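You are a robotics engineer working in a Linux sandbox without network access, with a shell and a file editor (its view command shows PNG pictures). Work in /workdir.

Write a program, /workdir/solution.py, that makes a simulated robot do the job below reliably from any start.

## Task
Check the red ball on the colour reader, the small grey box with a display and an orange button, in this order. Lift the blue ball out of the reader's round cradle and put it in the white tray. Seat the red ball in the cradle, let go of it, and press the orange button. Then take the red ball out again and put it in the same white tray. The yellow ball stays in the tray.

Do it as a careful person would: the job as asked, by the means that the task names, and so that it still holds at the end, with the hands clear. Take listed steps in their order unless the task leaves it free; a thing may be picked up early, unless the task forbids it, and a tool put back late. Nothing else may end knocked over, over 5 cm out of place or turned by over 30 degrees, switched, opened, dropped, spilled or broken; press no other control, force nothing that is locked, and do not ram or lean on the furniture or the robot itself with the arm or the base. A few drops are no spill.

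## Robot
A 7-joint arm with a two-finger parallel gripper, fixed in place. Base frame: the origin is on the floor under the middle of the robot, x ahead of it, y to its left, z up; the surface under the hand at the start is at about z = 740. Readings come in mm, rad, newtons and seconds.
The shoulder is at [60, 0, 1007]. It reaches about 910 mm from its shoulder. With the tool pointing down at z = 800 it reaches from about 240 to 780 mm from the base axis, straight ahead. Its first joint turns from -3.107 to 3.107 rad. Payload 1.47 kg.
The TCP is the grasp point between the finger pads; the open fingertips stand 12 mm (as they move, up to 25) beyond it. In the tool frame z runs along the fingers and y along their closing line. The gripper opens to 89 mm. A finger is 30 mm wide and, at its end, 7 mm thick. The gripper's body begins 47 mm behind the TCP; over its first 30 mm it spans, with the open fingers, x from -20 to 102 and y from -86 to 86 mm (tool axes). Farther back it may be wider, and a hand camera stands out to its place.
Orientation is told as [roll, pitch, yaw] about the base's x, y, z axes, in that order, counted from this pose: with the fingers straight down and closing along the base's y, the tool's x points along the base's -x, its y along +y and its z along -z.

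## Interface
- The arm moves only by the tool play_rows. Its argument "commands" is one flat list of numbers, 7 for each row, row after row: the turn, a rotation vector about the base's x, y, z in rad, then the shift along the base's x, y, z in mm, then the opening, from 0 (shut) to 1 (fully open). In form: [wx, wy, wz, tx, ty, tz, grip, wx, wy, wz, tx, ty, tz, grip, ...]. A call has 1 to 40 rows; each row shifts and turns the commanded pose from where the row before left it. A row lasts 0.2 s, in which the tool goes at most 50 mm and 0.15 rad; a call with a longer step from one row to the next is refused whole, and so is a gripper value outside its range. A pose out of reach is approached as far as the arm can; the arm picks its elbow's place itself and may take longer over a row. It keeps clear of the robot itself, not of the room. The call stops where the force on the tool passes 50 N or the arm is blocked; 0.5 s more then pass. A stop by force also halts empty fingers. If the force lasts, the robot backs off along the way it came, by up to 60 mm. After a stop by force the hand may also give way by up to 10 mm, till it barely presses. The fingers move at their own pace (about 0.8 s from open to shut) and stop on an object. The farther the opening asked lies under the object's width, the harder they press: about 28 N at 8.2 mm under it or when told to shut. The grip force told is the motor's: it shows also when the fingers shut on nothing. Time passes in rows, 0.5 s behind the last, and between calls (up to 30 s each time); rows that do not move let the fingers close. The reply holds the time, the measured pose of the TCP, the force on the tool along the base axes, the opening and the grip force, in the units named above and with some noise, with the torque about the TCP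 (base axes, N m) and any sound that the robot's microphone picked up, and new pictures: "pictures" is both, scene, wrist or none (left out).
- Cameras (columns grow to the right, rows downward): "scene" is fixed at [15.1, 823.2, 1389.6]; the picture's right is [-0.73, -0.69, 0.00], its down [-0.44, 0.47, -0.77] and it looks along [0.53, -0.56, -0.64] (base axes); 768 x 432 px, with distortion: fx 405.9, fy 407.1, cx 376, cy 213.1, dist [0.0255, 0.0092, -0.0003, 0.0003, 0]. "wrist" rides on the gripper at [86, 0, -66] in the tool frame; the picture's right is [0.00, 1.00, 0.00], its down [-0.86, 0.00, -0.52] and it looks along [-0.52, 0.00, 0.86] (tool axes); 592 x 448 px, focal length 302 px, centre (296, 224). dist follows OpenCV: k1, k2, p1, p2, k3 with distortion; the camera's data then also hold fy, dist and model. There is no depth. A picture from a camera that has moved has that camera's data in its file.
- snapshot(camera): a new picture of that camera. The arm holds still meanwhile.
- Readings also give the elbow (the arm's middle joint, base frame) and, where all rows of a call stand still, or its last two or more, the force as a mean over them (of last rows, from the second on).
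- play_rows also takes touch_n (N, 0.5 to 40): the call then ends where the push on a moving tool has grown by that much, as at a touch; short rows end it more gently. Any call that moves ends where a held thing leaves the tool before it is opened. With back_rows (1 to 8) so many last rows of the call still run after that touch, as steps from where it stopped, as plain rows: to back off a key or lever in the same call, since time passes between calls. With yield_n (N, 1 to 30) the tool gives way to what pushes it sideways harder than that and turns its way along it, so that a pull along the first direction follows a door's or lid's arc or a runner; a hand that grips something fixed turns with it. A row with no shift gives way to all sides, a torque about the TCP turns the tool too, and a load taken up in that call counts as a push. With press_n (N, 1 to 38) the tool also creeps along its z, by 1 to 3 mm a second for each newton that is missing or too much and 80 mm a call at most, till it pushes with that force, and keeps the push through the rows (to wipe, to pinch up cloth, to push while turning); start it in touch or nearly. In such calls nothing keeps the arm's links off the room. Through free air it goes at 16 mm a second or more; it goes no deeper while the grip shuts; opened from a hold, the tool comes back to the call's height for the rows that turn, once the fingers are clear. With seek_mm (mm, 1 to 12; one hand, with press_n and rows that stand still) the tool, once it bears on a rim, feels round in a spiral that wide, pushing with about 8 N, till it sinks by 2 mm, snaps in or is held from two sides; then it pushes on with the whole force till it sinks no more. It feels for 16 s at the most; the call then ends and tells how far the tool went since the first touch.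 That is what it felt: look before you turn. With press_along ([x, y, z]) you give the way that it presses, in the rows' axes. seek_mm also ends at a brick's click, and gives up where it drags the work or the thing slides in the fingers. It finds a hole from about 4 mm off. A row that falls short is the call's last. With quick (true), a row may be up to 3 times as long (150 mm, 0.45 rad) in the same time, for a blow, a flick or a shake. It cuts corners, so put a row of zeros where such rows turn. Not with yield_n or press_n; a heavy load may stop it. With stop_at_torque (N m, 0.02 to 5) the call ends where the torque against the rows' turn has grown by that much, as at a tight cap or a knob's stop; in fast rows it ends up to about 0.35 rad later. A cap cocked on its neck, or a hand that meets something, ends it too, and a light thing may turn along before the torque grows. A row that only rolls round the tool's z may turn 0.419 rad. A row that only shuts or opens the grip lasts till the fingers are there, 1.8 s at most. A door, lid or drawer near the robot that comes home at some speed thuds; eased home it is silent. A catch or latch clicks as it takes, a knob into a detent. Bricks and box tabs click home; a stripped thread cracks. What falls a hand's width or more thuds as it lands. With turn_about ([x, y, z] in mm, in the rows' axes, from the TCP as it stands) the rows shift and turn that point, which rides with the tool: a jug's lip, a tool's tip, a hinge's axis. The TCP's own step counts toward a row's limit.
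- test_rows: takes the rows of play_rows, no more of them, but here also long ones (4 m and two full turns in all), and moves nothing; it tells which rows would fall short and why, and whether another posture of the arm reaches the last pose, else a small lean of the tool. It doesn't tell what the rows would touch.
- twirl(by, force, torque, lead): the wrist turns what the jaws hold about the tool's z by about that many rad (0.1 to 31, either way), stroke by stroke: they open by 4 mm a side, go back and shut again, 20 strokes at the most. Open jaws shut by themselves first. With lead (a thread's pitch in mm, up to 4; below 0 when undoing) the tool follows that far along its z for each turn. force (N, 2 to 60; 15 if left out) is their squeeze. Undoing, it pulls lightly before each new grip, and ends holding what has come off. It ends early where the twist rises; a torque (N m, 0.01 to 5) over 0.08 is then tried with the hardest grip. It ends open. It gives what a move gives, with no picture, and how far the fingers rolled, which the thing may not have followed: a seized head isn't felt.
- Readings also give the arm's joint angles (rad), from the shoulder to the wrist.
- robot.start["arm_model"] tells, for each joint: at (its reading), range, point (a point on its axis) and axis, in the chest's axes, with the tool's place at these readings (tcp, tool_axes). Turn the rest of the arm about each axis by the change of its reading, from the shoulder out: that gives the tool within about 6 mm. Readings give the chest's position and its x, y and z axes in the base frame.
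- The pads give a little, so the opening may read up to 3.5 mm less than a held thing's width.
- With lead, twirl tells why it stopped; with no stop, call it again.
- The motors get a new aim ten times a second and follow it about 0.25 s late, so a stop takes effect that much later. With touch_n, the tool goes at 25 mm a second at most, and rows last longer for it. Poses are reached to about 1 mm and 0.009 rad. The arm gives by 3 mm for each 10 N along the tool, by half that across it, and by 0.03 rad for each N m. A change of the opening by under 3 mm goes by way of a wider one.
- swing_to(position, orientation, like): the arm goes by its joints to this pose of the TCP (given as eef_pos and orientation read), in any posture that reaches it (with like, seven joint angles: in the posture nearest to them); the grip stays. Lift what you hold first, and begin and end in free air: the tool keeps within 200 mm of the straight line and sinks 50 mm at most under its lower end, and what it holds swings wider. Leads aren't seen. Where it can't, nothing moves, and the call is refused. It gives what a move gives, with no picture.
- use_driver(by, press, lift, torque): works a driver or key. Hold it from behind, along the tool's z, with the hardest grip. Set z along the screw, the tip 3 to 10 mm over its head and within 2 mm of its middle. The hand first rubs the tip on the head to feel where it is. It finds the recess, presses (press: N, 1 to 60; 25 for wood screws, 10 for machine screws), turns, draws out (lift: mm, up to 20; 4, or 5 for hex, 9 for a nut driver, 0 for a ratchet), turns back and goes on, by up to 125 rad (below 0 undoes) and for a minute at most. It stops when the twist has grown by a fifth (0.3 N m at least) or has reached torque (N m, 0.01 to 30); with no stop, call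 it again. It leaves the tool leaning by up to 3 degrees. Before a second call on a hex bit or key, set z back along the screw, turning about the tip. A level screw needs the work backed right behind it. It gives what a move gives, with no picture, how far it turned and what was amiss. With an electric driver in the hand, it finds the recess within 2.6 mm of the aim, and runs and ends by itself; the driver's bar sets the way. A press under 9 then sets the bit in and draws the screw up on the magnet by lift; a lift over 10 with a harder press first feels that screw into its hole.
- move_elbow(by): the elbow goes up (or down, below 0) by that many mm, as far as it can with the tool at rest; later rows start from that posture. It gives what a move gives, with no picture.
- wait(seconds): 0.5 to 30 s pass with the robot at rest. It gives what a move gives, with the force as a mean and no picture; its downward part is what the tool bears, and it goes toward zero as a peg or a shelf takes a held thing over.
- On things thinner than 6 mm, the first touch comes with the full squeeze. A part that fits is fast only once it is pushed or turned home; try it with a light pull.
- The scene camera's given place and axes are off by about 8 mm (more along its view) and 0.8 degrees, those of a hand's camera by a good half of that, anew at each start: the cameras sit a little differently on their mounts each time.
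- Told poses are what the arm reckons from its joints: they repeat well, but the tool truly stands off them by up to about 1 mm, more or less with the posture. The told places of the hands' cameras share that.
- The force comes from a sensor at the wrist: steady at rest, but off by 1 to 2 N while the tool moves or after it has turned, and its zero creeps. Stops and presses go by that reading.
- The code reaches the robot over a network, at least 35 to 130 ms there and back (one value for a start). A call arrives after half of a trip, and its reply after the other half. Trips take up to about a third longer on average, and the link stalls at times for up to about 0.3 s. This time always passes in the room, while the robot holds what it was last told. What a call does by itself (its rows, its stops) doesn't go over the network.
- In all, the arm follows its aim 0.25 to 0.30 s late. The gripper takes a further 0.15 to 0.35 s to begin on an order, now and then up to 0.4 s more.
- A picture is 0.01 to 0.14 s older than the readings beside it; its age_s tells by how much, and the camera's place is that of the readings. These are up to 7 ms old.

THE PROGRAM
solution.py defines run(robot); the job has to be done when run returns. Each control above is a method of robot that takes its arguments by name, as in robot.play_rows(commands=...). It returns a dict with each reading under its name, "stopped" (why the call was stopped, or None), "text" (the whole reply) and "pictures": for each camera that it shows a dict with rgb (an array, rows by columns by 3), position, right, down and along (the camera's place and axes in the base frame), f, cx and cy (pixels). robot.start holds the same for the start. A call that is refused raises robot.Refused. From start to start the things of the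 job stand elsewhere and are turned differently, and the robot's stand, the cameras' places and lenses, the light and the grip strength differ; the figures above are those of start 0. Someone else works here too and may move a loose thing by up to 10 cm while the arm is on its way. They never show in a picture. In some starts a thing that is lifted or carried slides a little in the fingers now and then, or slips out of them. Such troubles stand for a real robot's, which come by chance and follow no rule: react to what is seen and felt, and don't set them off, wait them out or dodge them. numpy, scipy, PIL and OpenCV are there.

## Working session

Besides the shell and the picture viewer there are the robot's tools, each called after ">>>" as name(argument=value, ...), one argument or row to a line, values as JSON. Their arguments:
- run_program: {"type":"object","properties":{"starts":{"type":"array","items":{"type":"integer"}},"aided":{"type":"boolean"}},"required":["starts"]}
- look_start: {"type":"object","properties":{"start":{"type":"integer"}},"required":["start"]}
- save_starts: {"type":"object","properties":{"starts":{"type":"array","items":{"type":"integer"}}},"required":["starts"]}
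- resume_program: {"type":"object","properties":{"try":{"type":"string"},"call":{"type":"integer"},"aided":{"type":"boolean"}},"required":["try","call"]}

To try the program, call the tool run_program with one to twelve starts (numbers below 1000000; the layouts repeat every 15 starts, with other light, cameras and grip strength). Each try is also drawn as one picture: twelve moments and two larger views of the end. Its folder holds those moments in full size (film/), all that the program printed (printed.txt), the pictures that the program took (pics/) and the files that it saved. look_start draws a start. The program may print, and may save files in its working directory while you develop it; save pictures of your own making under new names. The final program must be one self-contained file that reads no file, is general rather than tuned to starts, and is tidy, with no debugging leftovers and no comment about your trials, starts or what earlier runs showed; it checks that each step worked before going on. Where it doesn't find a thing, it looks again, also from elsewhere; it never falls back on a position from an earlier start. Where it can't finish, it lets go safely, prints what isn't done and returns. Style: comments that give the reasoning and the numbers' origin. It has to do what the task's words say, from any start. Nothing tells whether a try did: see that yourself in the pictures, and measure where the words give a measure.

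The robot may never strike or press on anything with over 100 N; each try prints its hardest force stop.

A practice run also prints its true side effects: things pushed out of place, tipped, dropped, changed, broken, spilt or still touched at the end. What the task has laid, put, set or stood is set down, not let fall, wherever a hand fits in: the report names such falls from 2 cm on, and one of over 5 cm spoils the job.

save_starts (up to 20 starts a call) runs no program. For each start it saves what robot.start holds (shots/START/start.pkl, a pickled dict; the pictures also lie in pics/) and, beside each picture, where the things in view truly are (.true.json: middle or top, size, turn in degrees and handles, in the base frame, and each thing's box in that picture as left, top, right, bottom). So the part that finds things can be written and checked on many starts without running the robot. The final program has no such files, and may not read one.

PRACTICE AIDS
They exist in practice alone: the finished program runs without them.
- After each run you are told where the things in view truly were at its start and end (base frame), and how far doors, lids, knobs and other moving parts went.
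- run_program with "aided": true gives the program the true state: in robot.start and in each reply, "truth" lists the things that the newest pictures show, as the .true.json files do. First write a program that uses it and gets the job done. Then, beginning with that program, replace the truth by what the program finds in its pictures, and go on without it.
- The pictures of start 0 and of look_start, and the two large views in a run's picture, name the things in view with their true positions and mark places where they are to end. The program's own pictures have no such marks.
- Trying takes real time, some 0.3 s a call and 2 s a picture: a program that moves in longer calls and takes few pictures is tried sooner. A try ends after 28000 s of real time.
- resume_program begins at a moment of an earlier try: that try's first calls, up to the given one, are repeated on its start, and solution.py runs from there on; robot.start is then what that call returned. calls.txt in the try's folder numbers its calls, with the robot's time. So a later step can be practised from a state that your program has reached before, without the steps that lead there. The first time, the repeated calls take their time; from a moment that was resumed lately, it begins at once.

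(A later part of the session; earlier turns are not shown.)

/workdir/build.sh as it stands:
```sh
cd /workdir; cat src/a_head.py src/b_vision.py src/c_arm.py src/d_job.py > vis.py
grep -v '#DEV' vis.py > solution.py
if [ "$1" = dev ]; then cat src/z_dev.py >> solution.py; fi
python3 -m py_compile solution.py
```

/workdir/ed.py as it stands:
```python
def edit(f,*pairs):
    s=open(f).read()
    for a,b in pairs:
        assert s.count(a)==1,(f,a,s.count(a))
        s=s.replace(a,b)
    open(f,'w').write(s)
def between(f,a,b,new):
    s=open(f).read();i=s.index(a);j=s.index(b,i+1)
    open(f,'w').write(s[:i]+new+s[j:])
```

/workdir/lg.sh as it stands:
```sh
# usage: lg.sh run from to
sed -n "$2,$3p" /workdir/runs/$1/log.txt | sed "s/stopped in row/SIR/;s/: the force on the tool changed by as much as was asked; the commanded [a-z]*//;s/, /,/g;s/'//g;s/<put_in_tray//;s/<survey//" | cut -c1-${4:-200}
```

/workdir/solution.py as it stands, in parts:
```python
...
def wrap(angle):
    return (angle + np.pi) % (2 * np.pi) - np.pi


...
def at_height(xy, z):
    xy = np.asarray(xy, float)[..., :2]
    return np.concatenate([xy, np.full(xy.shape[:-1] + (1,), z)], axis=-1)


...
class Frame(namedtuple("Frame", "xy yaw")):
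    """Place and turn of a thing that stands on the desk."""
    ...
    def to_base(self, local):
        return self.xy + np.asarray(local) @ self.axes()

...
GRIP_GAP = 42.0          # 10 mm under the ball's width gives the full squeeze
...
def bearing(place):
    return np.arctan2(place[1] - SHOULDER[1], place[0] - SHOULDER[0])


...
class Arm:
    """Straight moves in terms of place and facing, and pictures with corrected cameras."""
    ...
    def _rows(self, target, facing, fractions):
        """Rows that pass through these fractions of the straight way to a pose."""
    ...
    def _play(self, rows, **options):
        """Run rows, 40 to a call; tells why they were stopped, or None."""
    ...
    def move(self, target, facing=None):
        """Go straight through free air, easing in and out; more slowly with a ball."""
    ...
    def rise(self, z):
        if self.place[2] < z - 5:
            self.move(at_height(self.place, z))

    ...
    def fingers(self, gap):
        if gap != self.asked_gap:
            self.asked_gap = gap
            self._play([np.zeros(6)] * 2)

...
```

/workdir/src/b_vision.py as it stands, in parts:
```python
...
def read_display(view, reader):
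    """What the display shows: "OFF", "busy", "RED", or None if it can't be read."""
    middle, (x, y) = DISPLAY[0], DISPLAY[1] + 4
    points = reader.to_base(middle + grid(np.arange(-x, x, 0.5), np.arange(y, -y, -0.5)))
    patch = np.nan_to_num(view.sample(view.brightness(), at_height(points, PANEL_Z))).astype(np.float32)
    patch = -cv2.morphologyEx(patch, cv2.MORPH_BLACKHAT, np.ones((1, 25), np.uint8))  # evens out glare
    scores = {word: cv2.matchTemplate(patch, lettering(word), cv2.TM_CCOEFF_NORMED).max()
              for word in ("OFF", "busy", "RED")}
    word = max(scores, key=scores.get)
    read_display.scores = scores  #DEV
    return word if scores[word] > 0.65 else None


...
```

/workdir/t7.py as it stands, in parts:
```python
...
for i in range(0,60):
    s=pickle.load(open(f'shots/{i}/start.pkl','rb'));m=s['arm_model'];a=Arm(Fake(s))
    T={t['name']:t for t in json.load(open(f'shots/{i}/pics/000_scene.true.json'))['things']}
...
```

```bash
cd /workdir && python3 - <<'E'
from ed import *
edit('src/b_vision.py',("    return word if scores[word] > 0.65 else None","    return word if scores[word] > 0.58 else None  # the right word scores 0.7 to 0.9, a wrong one under 0.45"))
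E
cat > src/z_fault.py <<'E'


_run2 = run
def run(robot):
    import sys
    todo = SCEN[KEYS[tuple(round(x) for x in robot.start['eef_pos'])]]
    state = dict(truth={}, n={})
    def truth(name):
        t = state['truth'][name]; return np.array(t.get('centre', t.get('top')), float), np.radians(t.get('yaw', 0))
    def shift(kind, d, turn, arm):
        class R:
            start = arm.reply; Refused = robot.Refused; play_rows = staticmethod(robot.play_rows)
        a = Arm(R); a.asked_gap = arm.asked_gap; home, hf = arm.place.copy(), arm.facing
        d = at_height(Frame(np.zeros(2), -np.pi / 4).to_base(d), 0)
        if kind == 'red':
            p, yaw = truth('red ball'); p = p + [0, 0, 11]; f = yaw + np.pi / 2; gaps = 70, 40; lift = 8
        elif kind == 'reader':
            p, yaw = truth('colour reader cradle'); p = at_height(Frame(p[:2], yaw).to_base([0, 52]), 818); f = yaw + np.pi / 2; gaps = 78, 40; lift = 1
        else:
            p, yaw = truth('balls tray'); p = at_height(Frame(p[:2], yaw).to_base([-5, -62]), 785); f = yaw; gaps = 20, 0; lift = 1
        f = bearing(p) + wrap(2 * (f - bearing(p))) / 2
        a.rise(880); a.fingers(gaps[0]); a.move(at_height(p, 880), f); a.move(p); a.fingers(gaps[1])
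        a._play(a._rows(p + d + [0, 0, lift], f + turn, np.linspace(0, 1, 30)[1:])); a.move(p + d)
        a.fingers(gaps[0]); a.rise(880); a.fingers(arm.asked_gap); a.move(at_height(home, max(880, home[2])), hf); a.move(home)
    class P:
        start = robot.start; Refused = robot.Refused
        def __getattr__(s, n):
            def f(**k):
                fr = sys._getframe(2); st = []; arm = fr.f_locals['self']; colour = ''
                while fr and fr.f_code.co_name != 'attempt':
                    st.append(fr.f_code.co_name); fr = fr.f_back
                tag = '<'.join(x for x in st if x not in ('_play', '<lambda>'))
                c = state['n'][tag] = state['n'].get(tag, 0) + 1
                for t, nth, kind, *args in todo:
                    if t == tag and c == nth:
                        print('FAULT', t, nth, kind, args)
                        if kind == 'drop':
                            rows = np.array(k['commands']).reshape(-1, 7); i = int(args[0] * len(rows))
                            rows = np.vstack([rows, np.zeros((4, 7))])[:i + 4]; rows[i:, 6] = 0.7
                            robot.play_rows(commands=rows.ravel().tolist())
                            k = dict(commands=[0, 0, 0, 0, 0, 0, GRIP_GAP / 89])
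                        else:
                            shift(kind, *args, arm)
                o = getattr(robot, n)(**k)
                for t in o.get('truth', []): state['truth'][t['name']] = t
                return o
            return f
    for t in robot.start['truth']: state['truth'][t['name']] = t
    _run2(P())
E
cat > mkfault.py <<'E'
import pickle,os
os.system('sh build.sh dev')
K={tuple(round(x) for x in pickle.load(open(f'shots/{i}/start.pkl','rb'))['eef_pos']):i for i in range(60)}
open('solution.py','a').write(f'\nKEYS={K}\n'+open('scen.py').read()+open('src/z_fault.py').read().replace("KEYS[tuple(round(x) for x in robot.start['eef_pos'])]","KEYS[min(KEYS,key=lambda k:np.linalg.norm(np.subtract(k,robot.start['eef_pos'])))]"))
E
cat > scen.py <<'E'
SCEN={
 15:[('move<travel<put_in_tray',1,'drop',0.35),('move<rise<pick<seat_red',1,'drop',0.4)],
 17:[('feel<pick<seat_red',1,'red',[-20,90],0),('fingers<pick<put_in_tray',1,'tray',[-70,40],0.4)],
 22:[('fingers<pick<seat_red',1,'reader',[-30,80],0.45),('move<travel<put_in_tray',2,'drop',0.9)],
 24:[('move<survey',1,'reader',[20,70],-0.4),('move<travel<seat_red',1,'drop',0.6)],
}
E
python3 mkfault.py && python3 -m py_compile solution.py && cut -d' ' -f2 runs/011_start111/log.txt | head -12
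```

```text
swing<survey
view<survey
move<survey
view<survey
move<survey
view<survey
move<travel<look_from<survey
view<look_from<survey
fingers<pick<put_in_tray
move<travel<pick<put_in_tray
view<pick<put_in_tray
move<pick<put_in_tray
```

>>> run_program(
  starts=[15,17,22,24],
  aided=true,
)

```text
start 15: the program ran to its end; ended at 140 s after 87 calls; force stops 0; side effects: none; picture: runs/012_start15/film.png
truly, at the start (base frame, mm): blue ball middle [551.0, 297.0, 788.0], turned -45.0 degrees; balls tray top [416.0, 586.0, 743.0], turned -80.0 degrees; red ball middle [699.0, 178.0, 766.0], turned -45.0 degrees; colour reader cradle top [551.0, 297.0, 762.0], turned -45.0 degrees; read button middle [527.0, 228.0, 764.0], slid to -0.0 (shut 0.0, open 2.0); yellow ball middle [445.0, 524.0, 770.0], turned -80.0 degrees; balls tray middle [416.0, 586.0, 757.0], turned -80.0 degrees
truly, at the end (base frame, mm): blue ball middle [416.0, 579.0, 770.0], turned 144.0 degrees; balls tray top [416.0, 586.0, 743.0], turned -80.0 degrees; red ball middle [404.0, 644.0, 770.0], turned -20.0 degrees; colour reader cradle top [552.0, 297.0, 762.0], turned -45.0 degrees; read button middle [528.0, 228.0, 764.0], slid to -0.0 (shut 0.0, open 2.0); yellow ball middle [445.0, 524.0, 770.0], turned -80.0 degrees; balls tray middle [416.0, 586.0, 757.0], turned -80.0 degrees; link lead second plug middle [280.0, 795.0, 744.0], turned -152.0 degrees; colour reader middle [543.0, 288.0, 777.0], turned -45.0 degrees; spare mouse middle [735.0, 478.0, 758.0], turned -129.0 degrees; spare monitor screen middle [785.0, 550.0, 1083.0], turned to -0.0 degrees (shut 0.0, open 14.0); spare mouse second button middle [747.0, 450.0, 764.0], slid to -0.0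 (shut 0.0, open 1.0); spare mouse wheel middle [756.0, 460.0, 764.0], turned to -0.0 degrees (shut 0.0, open 360.0); motor cable second plug middle [469.0, 914.0, 744.0], turned 141.0 degrees; spare mouse main button middle [765.0, 472.0, 764.0], slid to -0.0 (shut 0.0, open 1.0); link lead middle [373.0, 962.0, 813.0]
truly, parts that move: read button slides from 0 (shut) to 2 (open) mm: -0 at the start, -0 to 1.6 on the way, -0 at the end; spare mouse second button slides from 0 (shut) to 1 (open) mm: -0 at the start, -0 to -0 on the way, -0 at the end; main keyboard escape key slides from 0 (shut) to 4 (open) mm: -0 at the start, -0 to -0 on the way, -0 at the end; spare mouse wheel turns from 0 (shut) to 360 (open) degrees: -0 at the start, -0 to -0 on the way, -0 at the end; main keyboard grave key slides from 0 (shut) to 4 (open) mm: -0 at the start, -0 to -0 on the way, -0 at the end; spare mouse main button slides from 0 (shut) to 1 (open) mm: -0 at the start, -0 to -0 on the way, -0 at the end; main keyboard tab key slides from 0 (shut) to 4 (open) mm: -0 at the start, -0 to -0 on the way, -0 at the end; main keyboard digit one key slides from 0 (shut) to 4 (open) mm: -0 at the start, -0 to -0 on the way, -0 at the end
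FAULT move<travel<put_in_tray 1 drop [0.35]
Trying again: the ball slipped out of the fingers.
FAULT move<rise<pick<seat_red 1 drop [0.4]
Trying again: the ball slipped out of the fingers.
The reader shows RED.
Done: the red ball was checked and lies in the tray with the blue and the yellow one.

start 17: the program ran to its end; ended at 194 s after 99 calls; force stops 0; side effects: ball tray was pushed out of place; picture: runs/012_start17/film.png
truly, at the start (base frame, mm): blue ball middle [516.0, 262.0, 788.0], turned -45.0 degrees; balls tray top [415.0, 526.0, 743.0], turned -41.0 degrees; red ball middle [663.0, 143.0, 766.0], turned -45.0 degrees; colour reader cradle top [516.0, 262.0, 762.0], turned -45.0 degrees; read button middle [492.0, 193.0, 764.0], slid to -0.0 (shut 0.0, open 2.0); colour reader middle [507.0, 253.0, 777.0], turned -45.0 degrees; yellow ball middle [476.0, 495.0, 770.0], turned -41.0 degrees; balls tray middle [415.0, 526.0, 757.0], turned -41.0 degrees; spare monitor screen middle [750.0, 514.0, 1083.0], turned to -0.0 degrees (shut 0.0, open 14.0)
truly, at the end (base frame, mm): blue ball middle [378.0, 615.0, 770.0], turned 116.0 degrees; balls tray top [373.0, 620.0, 743.0], turned -18.0 degrees; red ball middle [315.0, 638.0, 770.0], turned 148.0 degrees; colour reader cradle top [516.0, 262.0, 762.0], turned -45.0 degrees; read button middle [492.0, 193.0, 764.0], slid to -0.0 (shut 0.0, open 2.0); yellow ball middle [440.0, 615.0, 770.0], turned -19.0 degrees; balls tray middle [373.0, 620.0, 757.0], turned -18.0 degrees; link lead second plug middle [244.0, 759.0, 744.0], turned -152.0 degrees; spare keyboard first shift key middle [643.0, 675.0, 811.0], slid to -0.0 (shut 0.0, open 4.0); spare keyboard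 first control key middle [632.0, 678.0, 794.0], slid to -0.0 (shut 0.0, open 4.0); spare keyboard first system key middle [647.0, 659.0, 794.0], slid to -0.0 (shut 0.0, open 4.0); spare keyboard letter z key middle [662.0, 650.0, 811.0], slid to -0.0 (shut 0.0, open 4.0); spare keyboard first alt key middle [661.0, 640.0, 794.0], slid to -0.0 (shut 0.0, open 4.0); spare keyboard letter x key middle [673.0, 635.0, 811.0], slid to -0.0 (shut 0.0, open 4.0); spare keyboard letter c key middle [685.0, 620.0, 811.0], slid to -0.0 (shut 0.0, open 4.0); link lead middle [338.0, 927.0, 813.0]
truly, parts that move: read button slides from 0 (shut) to 2 (open) mm: -0 at the start, -0 to 1.7 on the way, -0 at the end; spare monitor screen turns from 0 (shut) to 14 (open) degrees: -0 at the start, -0 to -0 on the way, -0 at the end; spare mouse second button slides from 0 (shut) to 1 (open) mm: -0 at the start, -0 to -0 on the way, -0 at the end; spare mouse wheel turns from 0 (shut) to 360 (open) degrees: -0 at the start, -0 to -0 on the way, -0 at the end; main keyboard escape key slides from 0 (shut) to 4 (open) mm: -0 at the start, -0 to -0 on the way, -0 at the end; main keyboard grave key slides from 0 (shut) to 4 (open) mm: -0 at the start, -0 to -0 on the way, -0 at the end; spare mouse main button slides from 0 (shut) to 1 (open) mm: -0 at the start, -0 to -0 on the way, -0 at the end; main keyboard tab key slides from 0 (shut) to 4 (open) mm: -0 at the start, -0 to -0 on the way, -0 at the end
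FAULT fingers<pick<put_in_tray 1 tray [[-70, 40], 0.4]
FAULT feel<pick<seat_red 1 red [[-20, 90], 0]
Trying again: the fingers shut to 42 mm, which is not a ball.
The reader shows RED.
Done: the red ball was checked and lies in the tray with the blue and the yellow one.

start 22: the program ran to its end; ended at 146 s after 83 calls; force stops 0; side effects: reader was pushed out of place; red ball was dropped, not set down; red ball was let fall 7 cm into its place; picture: runs/012_start22/film.png
truly, at the start (base frame, mm): blue ball middle [551.0, 297.0, 788.0], turned -45.0 degrees; balls tray top [314.0, 521.0, 743.0], turned 168.0 degrees; red ball middle [699.0, 178.0, 766.0], turned -45.0 degrees; colour reader cradle top [551.0, 297.0, 762.0], turned -45.0 degrees; read button middle [527.0, 228.0, 764.0], slid to -0.0 (shut 0.0, open 2.0); colour reader middle [543.0, 288.0, 777.0], turned -45.0 degrees; main keyboard grave key middle [711.0, 80.0, 757.0], slid to -0.0 (shut 0.0, open 4.0); main keyboard escape key middle [724.0, 104.0, 757.0], slid to -0.0 (shut 0.0, open 4.0); main keyboard tab key middle [706.0, 61.0, 757.0], slid to -0.0 (shut 0.0, open 4.0); main keyboard caps lock key middle [699.0, 44.0, 757.0], slid to -0.0 (shut 0.0, open 4.0); main keyboard first control key middle [676.0, 13.0, 757.0], slid to -0.0 (shut 0.0, open 4.0); main keyboard first shift key middle [694.0, 25.0, 757.0], slid to -0.0 (shut 0.0, open 4.0); main keyboard digit one key middle [727.0, 71.0, 757.0], slid to -0.0 (shut 0.0, open 4.0); main keyboard letter q key middle [727.0, 50.0, 757.0], slid to -0.0 (shut 0.0, open 4.0); main keyboard letter a key middle [722.0, 31.0, 757.0], slid to -0.0 (shut 0.0, open 4.0); main keyboard first system key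 middle [697.0, 1.0, 757.0], slid to -0.0 (shut 0.0, open 4.0)
truly, at the end (base frame, mm): blue ball middle [309.0, 528.0, 770.0], turned -55.0 degrees; balls tray top [314.0, 521.0, 743.0], turned 168.0 degrees; red ball middle [374.0, 509.0, 770.0], turned -19.0 degrees; colour reader cradle top [606.0, 364.0, 762.0], turned -19.0 degrees; read button middle [614.0, 291.0, 764.0], slid to -0.0 (shut 0.0, open 2.0); yellow ball middle [245.0, 516.0, 770.0], turned 168.0 degrees; balls tray middle [314.0, 521.0, 757.0], turned 168.0 degrees; link lead second plug middle [280.0, 795.0, 744.0], turned -152.0 degrees; colour reader middle [602.0, 352.0, 777.0], turned -19.0 degrees
truly, parts that move: read button slides from 0 (shut) to 2 (open) mm: -0 at the start, -0 to 1.5 on the way, -0 at the end; main keyboard grave key slides from 0 (shut) to 4 (open) mm: -0 at the start, -0 to -0 on the way, -0 at the end; main keyboard escape key slides from 0 (shut) to 4 (open) mm: -0 at the start, -0 to -0 on the way, -0 at the end; main keyboard tab key slides from 0 (shut) to 4 (open) mm: -0 at the start, -0 to -0 on the way, -0 at the end; main keyboard caps lock key slides from 0 (shut) to 4 (open) mm: -0 at the start, -0 to -0 on the way, -0 at the end; main keyboard first control key slides from 0 (shut) to 4 (open) mm: -0 at the start, -0 to -0 on the way, -0 at the end; main keyboard first shift key slides from 0 (shut) to 4 (open) mm: -0 at the start, -0 to -0 on the way, -0 at the end; main keyboard digit one key slides from 0 (shut) to 4 (open) mm: -0 at the start, -0 to -0 on the way, -0 at the end
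FAULT fingers<pick<seat_red 1 reader [[-30, 80], 0.45]
The reader shows RED.
FAULT move<travel<put_in_tray 2 drop [0.9]
Trying again: the ball slipped out of the fingers.
Done: the red ball was checked and lies in the tray with the blue and the yellow one.

start 24: the program ran to its end; ended at 113 s after 68 calls; force stops 0; side effects: red ball on the floor; reader was pushed out of place; picture: runs/012_start24/film.png
truly, at the start (base frame, mm): blue ball middle [551.0, 368.0, 788.0], turned -45.0 degrees; balls tray top [335.0, 481.0, 743.0], turned 117.0 degrees; red ball middle [699.0, 249.0, 766.0], turned -45.0 degrees; colour reader cradle top [551.0, 368.0, 762.0], turned -45.0 degrees; read button middle [527.0, 299.0, 764.0], slid to -0.0 (shut 0.0, open 2.0); yellow ball middle [289.0, 532.0, 770.0], turned 117.0 degrees; balls tray middle [335.0, 481.0, 757.0], turned 117.0 degrees
truly, at the end (base frame, mm): blue ball middle [340.0, 492.0, 770.0], turned -89.0 degrees; balls tray top [335.0, 481.0, 743.0], turned 117.0 degrees; colour reader cradle top [606.0, 423.0, 762.0], turned -68.0 degrees; read button middle [557.0, 368.0, 764.0], slid to -0.0 (shut 0.0, open 2.0); yellow ball middle [289.0, 532.0, 770.0], turned 117.0 degrees; balls tray middle [335.0, 481.0, 757.0], turned 117.0 degrees
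truly, parts that move: read button slides from 0 (shut) to 2 (open) mm: -0 at the start, -0 to -0 on the way, -0 at the end; spare mouse second button slides from 0 (shut) to 1 (open) mm: -0 at the start, -0 to -0 on the way, -0 at the end; main keyboard escape key slides from 0 (shut) to 4 (open) mm: -0 at the start, -0 to -0 on the way, -0 at the end; spare mouse wheel turns from 0 (shut) to 360 (open) degrees: -0 at the start, -0 to -0 on the way, -0 at the end; main keyboard grave key slides from 0 (shut) to 4 (open) mm: -0 at the start, -0 to -0 on the way, -0 at the end; main keyboard tab key slides from 0 (shut) to 4 (open) mm: -0 at the start, -0 to -0 on the way, -0 at the end; spare mouse main button slides from 0 (shut) to 1 (open) mm: -0 at the start, -0 to -0 on the way, -0 at the end; main keyboard caps lock key slides from 0 (shut) to 4 (open) mm: -0 at the start, -0 to -0 on the way, -0 at the end
FAULT move<survey 1 reader [[20, 70], -0.4]
FAULT move<travel<seat_red 1 drop [0.6]
Trying again: the ball slipped out of the fingers.
Stopped: the red ball is nowhere to be seen. Not done: seat the red ball in the cradle; press the orange button; put the red ball in the tray; see all three balls in the tray.
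```

```bash
cd /workdir && sh lg.sh 012_start22 56 83 200 | sed 's/None None F None gap None None//; s/blul[^]]*\],//; s/baly[^]]*\],//; s/,cole.*//' ; echo; sh lg.sh 012_start24 38 68 200 | sed 's/None None F None gap None None//; s/blul[^]]*\],//; s/baly[^]]*\],//; s/,yell.*//; s/<locate_ball<pick<seat_red//; s/ F .*gap.*0\.[0-9] *$//' | head -14
```

```text
56 view<views<locate_ball<pick wrist    {redl: [363,515,770]
57 move<travel<look_from<pick  125.1 [361.8,515.8,889.6] F [-0.3,0.4,0.0] gap 72.0 0.1   
58 view<look_from<pick wrist    {redl: [363,515,770]
59 move<pick  127.5 [362.7,514.6,833.7] F [-0.1,0.6,0.0] gap 72.0 0.1   
60 view<pick wrist    {redl: [363,515,770]
61 feel<pick  130.3 [363.5,515.0,781.6] F [0.1,-0.2,0.0] gap 72.0 0.0   
62 fingers<pick  131.9 [363.5,514.9,781.4] F [-0.1,-0.2,0.0] gap 51.6 23.0   
63 move<rise<pick  133.7 [363.2,514.8,865.6] F [0.2,0.0,-0.3] gap 51.6 22.5   
64 move<travel  135.1 [373.0,509.4,864.7] F [0.0,0.2,0.0] gap 51.6 21.9   
65 view<check_tray wrist    {redl: [373,509,853]
66 feel<set_down  140.7 [374.4,509.1,781.1] F [0.0,0.2,0.2] gap 51.6 22.4 SIR 14  
67 fingers<set_down  142.2 [374.4,509.1,781.1] F [-0.1,0.0,-0.2] gap 64.0 0.1   
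68 move<rise<set_down  143.8 [374.1,509.2,890.2] F [0.4,0.3,0.1] gap 64.0 0.1   
69 view<check_tray wrist    {redl: [374,509,770]
70 move<travel<look_from<check_result  145.6 [301.5,493.5,959.3] F [-0.1,-0.3,-0.2] gap 64.0 0.2   
71 view<look_from<check_result wrist    {redl: [374,509,770]

38 view<views scene    {cole: [606,423,762]
39 swing<views  99.2 [168.3,384.4,1040.3]
40 view<views wrist    {cole: [606,423,762]
41 view<views scene    {cole: [606,423,762]
42 swing<views  102.6 [458.1,-39.4,1039.6]
43 view<views wrist    {cole: [606,423,762]}
44 view<views scene    {cole: [606,423,762]}
45 swing<views  106.1 [577.6,51.3,1040.1]
46 view<views wrist    {cole: [606,423,762]}
47 view<views scene    {cole: [606,423,762]}
48 swing<views  107.9 [488.2,294.6,1040.3]
49 view<views wrist    {cole: [606,423,762]
50 view<views scene    {cole: [606,423,762]
51 swing<views  110.6 [296.7,463.2,1039.7]
```

View /workdir/runs/012_start24/film.png

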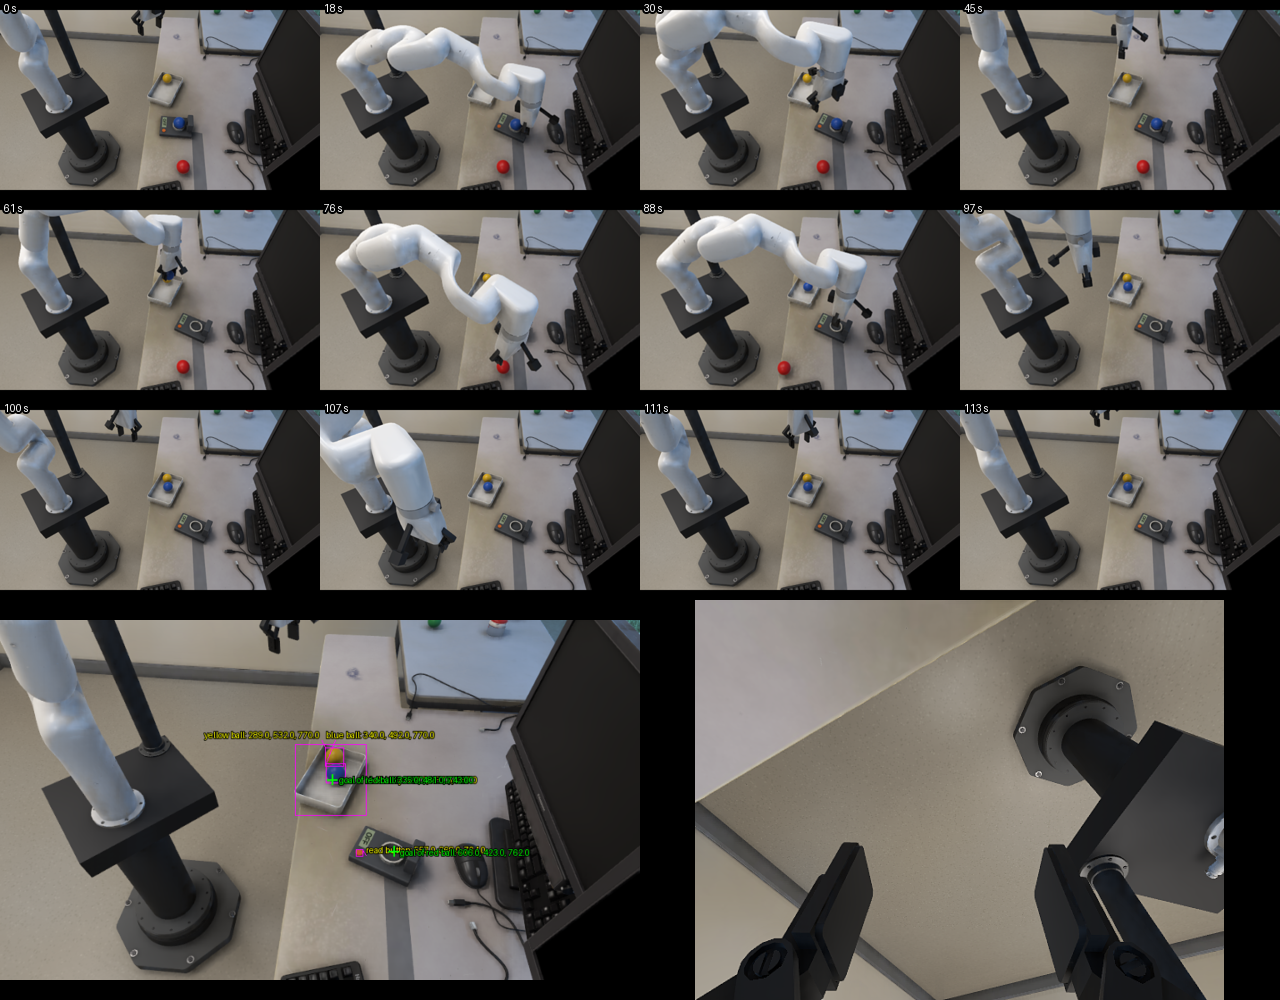

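```bash
cd /workdir && cat > scen.py <<'E'
SCEN={
 26:[('move<rise<pick<put_in_tray',1,'drop',0.4),('fingers<pick<seat_red',1,'red',[45,85],0),('fingers<press_button',1,'reader',[60,40],0.3)],
 28:[('fingers<pick<seat_red',1,'red',[-92,10],0),('feel<set_down<put_in_tray',9,'tray',[-70,40],0.4),('feel<press_button',1,'reader',[0,60],0.0)],
 21:[('fingers<pick<seat_red',1,'red',[18,-12],0),('fingers<press_button',1,'tray',[-30,90],-0.3)],
}
E
python3 mkfault.py
```

```text
(no output)
```

>>> run_program(
  starts=[26,28,21],
  aided=true,
)

```text
start 26: the program ran to its end; ended at 190 s after 114 calls; force stops 0; side effects: reader was pushed out of place; picture: runs/013_start26/film.png
truly, at the start (base frame, mm): blue ball middle [622.0, 297.0, 788.0], turned -45.0 degrees; balls tray top [511.0, 533.0, 743.0], turned -46.0 degrees; red ball middle [769.0, 178.0, 766.0], turned -45.0 degrees; colour reader cradle top [622.0, 297.0, 762.0], turned -45.0 degrees; read button middle [598.0, 228.0, 764.0], slid to -0.0 (shut 0.0, open 2.0); colour reader middle [613.0, 288.0, 777.0], turned -45.0 degrees; main keyboard first control key middle [747.0, 13.0, 757.0], slid to -0.0 (shut 0.0, open 4.0); main keyboard first shift key middle [764.0, 25.0, 757.0], slid to -0.0 (shut 0.0, open 4.0); main keyboard caps lock key middle [769.0, 44.0, 757.0], slid to -0.0 (shut 0.0, open 4.0); main keyboard tab key middle [777.0, 61.0, 757.0], slid to -0.0 (shut 0.0, open 4.0); main keyboard first system key middle [768.0, 1.0, 757.0], slid to -0.0 (shut 0.0, open 4.0); main keyboard grave key middle [782.0, 80.0, 757.0], slid to -0.0 (shut 0.0, open 4.0)
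truly, at the end (base frame, mm): blue ball middle [505.0, 518.0, 770.0], turned -67.0 degrees; balls tray top [511.0, 533.0, 743.0], turned -46.0 degrees; red ball middle [469.0, 577.0, 770.0], turned 37.0 degrees; colour reader cradle top [710.0, 276.0, 762.0], turned -26.0 degrees; read button middle [710.0, 202.0, 764.0], slid to -0.0 (shut 0.0, open 2.0); yellow ball middle [570.0, 498.0, 770.0], turned -46.0 degrees; balls tray middle [511.0, 533.0, 757.0], turned -46.0 degrees; spare mouse middle [805.0, 478.0, 758.0], turned -129.0 degrees; colour reader middle [705.0, 264.0, 777.0], turned -26.0 degrees; link lead second plug middle [350.0, 795.0, 744.0], turned -152.0 degrees; spare mouse second button middle [817.0, 450.0, 764.0], slid to -0.0 (shut 0.0, open 1.0); spare monitor screen middle [856.0, 550.0, 1083.0], turned to -0.0 degrees (shut 0.0, open 14.0); spare mouse wheel middle [827.0, 460.0, 764.0], turned to -0.0 degrees (shut 0.0, open 360.0); spare mouse main button middle [836.0, 472.0, 764.0], slid to -0.0 (shut 0.0, open 1.0); spare keyboard second system key middle [865.0, 547.0, 794.0], slid to -0.0 (shut 0.0, open 4.0); spare keyboard middle [885.0, 569.0, 842.0], turned -53.0 degrees
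truly, parts that move: read button slides from 0 (shut) to 2 (open) mm: -0 at the start, -0 to 1.5 on the way, -0 at the end; main keyboard first control key slides from 0 (shut) to 4 (open) mm: -0 at the start, -0 to -0 on the way, -0 at the end; main keyboard first shift key slides from 0 (shut) to 4 (open) mm: -0 at the start, -0 to -0 on the way, -0 at the end; main keyboard caps lock key slides from 0 (shut) to 4 (open) mm: -0 at the start, -0 to -0 on the way, -0 at the end; main keyboard tab key slides from 0 (shut) to 4 (open) mm: -0 at the start, -0 to -0 on the way, -0 at the end; main keyboard first system key slides from 0 (shut) to 4 (open) mm: -0 at the start, -0 to -0 on the way, -0 at the end; main keyboard grave key slides from 0 (shut) to 4 (open) mm: -0 at the start, -0 to -0 on the way, -0 at the end; spare mouse second button slides from 0 (shut) to 1 (open) mm: -0 at the start, -0 to -0 on the way, -0 at the end
FAULT move<rise<pick<put_in_tray 1 drop [0.4]
Trying again: the ball slipped out of the fingers.
FAULT fingers<pick<seat_red 1 red [[45, 85], 0]
FAULT fingers<press_button 1 reader [[60, 40], 0.3]
The reader shows RED.
Done: the red ball was checked and lies in the tray with the blue and the yellow one.

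start 28: the program ran to its end; ended at 191 s after 116 calls; force stops 0; side effects: reader was pushed out of place; picture: runs/013_start28/film.png
truly, at the start (base frame, mm): blue ball middle [516.0, 262.0, 788.0], turned -45.0 degrees; balls tray top [369.0, 464.0, 743.0], turned -124.0 degrees; red ball middle [663.0, 143.0, 766.0], turned -45.0 degrees; colour reader cradle top [516.0, 262.0, 762.0], turned -45.0 degrees; read button middle [492.0, 193.0, 764.0], slid to -0.0 (shut 0.0, open 2.0); yellow ball middle [347.0, 399.0, 770.0], turned -124.0 degrees; balls tray middle [369.0, 464.0, 757.0], turned -124.0 degrees; colour reader middle [507.0, 253.0, 777.0], turned -45.0 degrees; spare mouse middle [699.0, 443.0, 758.0], turned -129.0 degrees; spare mouse second button middle [711.0, 414.0, 764.0], slid to -0.0 (shut 0.0, open 1.0); spare mouse wheel middle [721.0, 425.0, 764.0], turned to -0.0 degrees (shut 0.0, open 360.0); spare monitor screen middle [750.0, 514.0, 1083.0], turned to -0.0 degrees (shut 0.0, open 14.0); spare mouse main button middle [730.0, 437.0, 764.0], slid to -0.0 (shut 0.0, open 1.0); programming lead square plug middle [737.0, 348.0, 745.0], turned 138.0 degrees; spare keyboard letter f key middle [696.0, 616.0, 829.0], slid to -0.0 (shut 0.0, open 4.0); spare keyboard letter g key middle [707.0, 601.0, 829.0], slid to -0.0 (shut 0.0, open 4.0)
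truly, at the end (base frame, mm): blue ball middle [361.0, 462.0, 770.0], turned 15.0 degrees; balls tray top [369.0, 464.0, 743.0], turned -124.0 degrees; red ball middle [401.0, 514.0, 770.0], turned -159.0 degrees; colour reader cradle top [558.0, 305.0, 762.0], turned -45.0 degrees; read button middle [534.0, 236.0, 764.0], slid to -0.0 (shut 0.0, open 2.0); yellow ball middle [347.0, 399.0, 770.0], turned -124.0 degrees; balls tray middle [369.0, 464.0, 757.0], turned -124.0 degrees; colour reader middle [550.0, 296.0, 777.0], turned -45.0 degrees; spare mouse middle [699.0, 443.0, 758.0], turned -129.0 degrees; spare keyboard letter a key middle [661.0, 662.0, 829.0], slid to -0.0 (shut 0.0, open 4.0); spare keyboard first shift key middle [643.0, 675.0, 811.0], slid to -0.0 (shut 0.0, open 4.0); spare keyboard caps lock key middle [645.0, 682.0, 829.0], slid to -0.0 (shut 0.0, open 4.0); spare keyboard letter z key middle [662.0, 650.0, 811.0], slid to -0.0 (shut 0.0, open 4.0); spare keyboard first system key middle [647.0, 659.0, 794.0], slid to -0.0 (shut 0.0, open 4.0); spare keyboard letter s key middle [673.0, 646.0, 829.0], slid to -0.0 (shut 0.0, open 4.0); spare keyboard first control key middle [632.0, 678.0, 794.0], slid to -0.0 (shut 0.0, open 4.0)
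truly, parts that move: read button slides from 0 (shut) to 2 (open) mm: -0 at the start, -0 to 1.4 on the way, -0 at the end; spare mouse second button slides from 0 (shut) to 1 (open) mm: -0 at the start, -0 to -0 on the way, -0 at the end; spare mouse wheel turns from 0 (shut) to 360 (open) degrees: -0 at the start, -0 to -0 on the way, -0 at the end; spare monitor screen turns from 0 (shut) to 14 (open) degrees: -0 at the start, -0 to -0 on the way, -0 at the end; spare mouse main button slides from 0 (shut) to 1 (open) mm: -0 at the start, -0 to -0 on the way, -0 at the end; spare keyboard letter f key slides from 0 (shut) to 4 (open) mm: -0 at the start, -0 to -0 on the way, -0 at the end; spare keyboard letter g key slides from 0 (shut) to 4 (open) mm: -0 at the start, -0 to -0 on the way, -0 at the end; main keyboard escape key slides from 0 (shut) to 4 (open) mm: -0 at the start, -0 to -0 on the way, -0 at the end
FAULT fingers<pick<seat_red 1 red [[-92, 10], 0]
FAULT feel<press_button 1 reader [[0, 60], 0.0]
Trying again: after the press the display shows nothing legible.
The reader shows RED.
Done: the red ball was checked and lies in the tray with the blue and the yellow one.

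start 21: the program ran to its end; ended at 168 s after 87 calls; force stops 0; side effects: ball tray was pushed out of place; yellow ball was pushed out of place; picture: runs/013_start21/film.png
truly, at the start (base frame, mm): blue ball middle [551.0, 297.0, 788.0], turned -45.0 degrees; balls tray top [428.0, 625.0, 743.0], turned -79.0 degrees; red ball middle [699.0, 178.0, 766.0], turned -45.0 degrees; colour reader cradle top [551.0, 297.0, 762.0], turned -45.0 degrees; read button middle [527.0, 228.0, 764.0], slid to -0.0 (shut 0.0, open 2.0); colour reader middle [543.0, 288.0, 777.0], turned -45.0 degrees; yellow ball middle [459.0, 564.0, 770.0], turned -79.0 degrees
truly, at the end (base frame, mm): blue ball middle [508.0, 675.0, 770.0], turned -105.0 degrees; balls tray top [474.0, 698.0, 743.0], turned -96.0 degrees; red ball middle [447.0, 656.0, 770.0], turned 160.0 degrees; colour reader cradle top [552.0, 297.0, 762.0], turned -45.0 degrees; read button middle [528.0, 228.0, 764.0], slid to -0.0 (shut 0.0, open 2.0); yellow ball middle [502.0, 620.0, 770.0], turned 174.0 degrees; balls tray middle [474.0, 698.0, 757.0], turned -96.0 degrees; spare keyboard escape key middle [694.0, 737.0, 890.0], slid to -0.0 (shut 0.0, open 4.0); spare keyboard grave key middle [687.0, 731.0, 865.0], slid to -0.0 (shut 0.0, open 4.0); spare keyboard tab key middle [685.0, 724.0, 847.0], slid to -0.0 (shut 0.0, open 4.0); spare keyboard digit one key middle [698.0, 716.0, 865.0], slid to -0.0 (shut 0.0, open 4.0); spare keyboard caps lock key middle [681.0, 718.0, 829.0], slid to -0.0 (shut 0.0, open 4.0); spare keyboard letter q key middle [699.0, 705.0, 847.0], slid to -0.0 (shut 0.0, open 4.0); spare keyboard first shift key middle [679.0, 710.0, 811.0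], slid to -0.0 (shut 0.0, open 4.0); spare keyboard function one key middle [717.0, 707.0, 890.0], slid to -0.0 (shut 0.0, open 4.0); spare keyboard digit two key middle [710.0, 701.0, 865.0], slid to -0.0 (shut 0.0, open 4.0)
truly, parts that move: read button slides from 0 (shut) to 2 (open) mm: -0 at the start, -0 to 1.5 on the way, -0 at the end; spare mouse second button slides from 0 (shut) to 1 (open) mm: -0 at the start, -0 to -0 on the way, -0 at the end; spare mouse wheel turns from 0 (shut) to 360 (open) degrees: -0 at the start, -0 to -0 on the way, -0 at the end; spare mouse main button slides from 0 (shut) to 1 (open) mm: -0 at the start, -0 to -0 on the way, -0 at the end; main keyboard escape key slides from 0 (shut) to 4 (open) mm: -0 at the start, -0 to -0 on the way, -0 at the end; main keyboard grave key slides from 0 (shut) to 4 (open) mm: -0 at the start, -0 to -0 on the way, -0 at the end; main keyboard tab key slides from 0 (shut) to 4 (open) mm: -0 at the start, -0 to -0 on the way, -0 at the end; spare monitor screen turns from 0 (shut) to 14 (open) degrees: -0 at the start, -0 to -0 on the way, -0 at the end
FAULT fingers<pick<seat_red 1 red [[18, -12], 0]
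FAULT fingers<press_button 1 tray [[-30, 90], -0.3]
The reader shows RED.
Done: the red ball was checked and lies in the tray with the blue and the yellow one.
```

View /workdir/runs/013_start21/film.png

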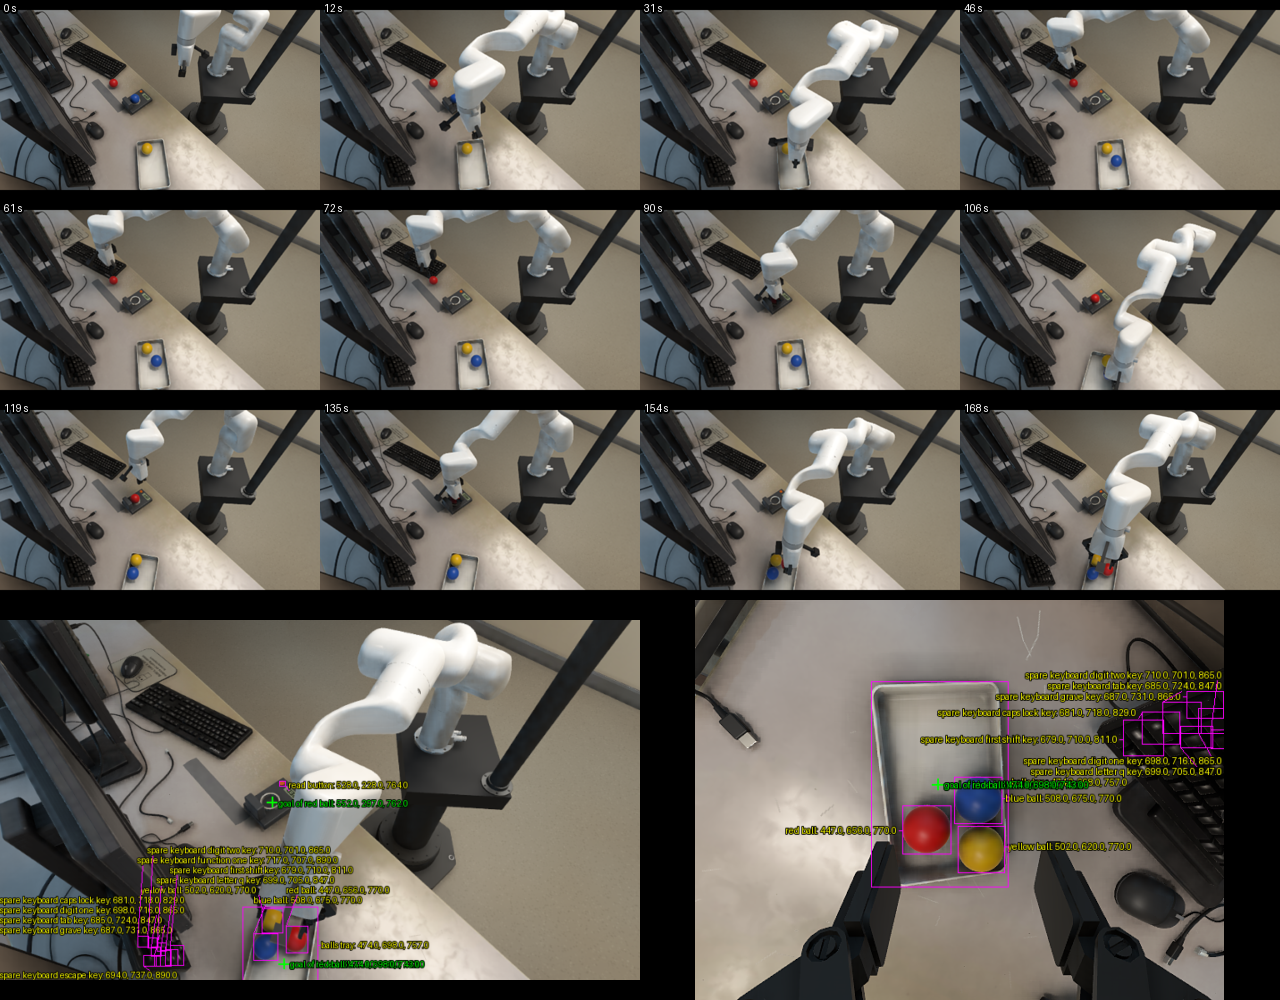

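```bash
cd /workdir && python3 - <<'E'
import pickle,glob,numpy as np
for r in sorted(glob.glob('runs/01[0-3]*')):
    s,L=pickle.load(open(r+'/log.pkl','rb'))
    F=[(round(float(np.linalg.norm(o['wrist_force'])),1),t[:24]) for t,o,*_ in L if o.get('wrist_force') and 'feel<press' not in t]
    st={t[:14] for t,o,*_ in L if o.get('stopped')}-{'feel<set_down<','feel<press_but'}
    h=[(t[:14],o['heard']) for t,o,*_ in L if o.get('heard') and 'feel<press' not in t]
    if max(F)[0]>2.5 or st or h: print(r[5:],max(F),st,h)
E
awk '{print $2}' runs/013_start26/log.txt | sed -n 44,80p | sed 's/<press_button//;s/<put_in_tray//' | tr '\n' ' '
```

```text
010_start10 (5.4, 'move<travel<pick<put_in_') set() []
010_start12 (3.1, 'move<travel<pick<put_in_') set() []
010_start14 (4.1, 'fingers<pick<put_in_tray') set() [('move<rise<pres', 'click')]
010_start5 (0.9, 'move<travel<look_from<su') set() [('move<rise<pres', 'click')]
010_start8 (3.0, 'fingers<pick<put_in_tray') set() []
010_start9 (3.1, 'move<travel<pick<put_in_') set() []
011_start102 (3.2, 'move<travel<look_from<su') set() []
011_start105 (1.5, 'move<travel<pick<put_in_') set() [('move<rise<pres', 'click')]
011_start107 (3.0, 'fingers<pick<put_in_tray') set() []
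011_start108 (4.4, 'move<travel<look_from<su') set() []
011_start109 (4.1, 'fingers<pick<put_in_tray') set() []
011_start110 (3.2, 'move<pick<put_in_tray') set() []
011_start111 (5.8, 'move<survey') set() []
012_start17 (11.5, 'move<travel<put_in_tray') set() []
012_start22 (3.2, 'move<travel<pick<put_in_') set() []
012_start24 (2.1, 'move<pick<put_in_tray') set() [('move<travel<se', 'thud, thud')]
013_start21 (4.8, 'move<travel<put_in_tray') set() []
013_start28 (2.9, 'move<survey') set() []
move<travel<set_down<seat_red feel<set_down<seat_red fingers<set_down<seat_red move<rise<set_down<seat_red view<seat_red fingers move<travel view view<views<locate_ball move<travel<look_from view<look_from fingers<pick<seat_red move<travel<look_from<pick<seat_red view<look_from<pick<seat_red move<pick<seat_red view<pick<seat_red feel<pick<seat_red fingers<pick<seat_red move<rise<pick<seat_red move<travel<seat_red view<seat_red feel<set_down<seat_red fingers<set_down<seat_red move<rise<set_down<seat_red view<seat_red fingers move<travel view feel move<rise wait view fingers<pick move<travel<pick view<pick move<pick view<pick 
```

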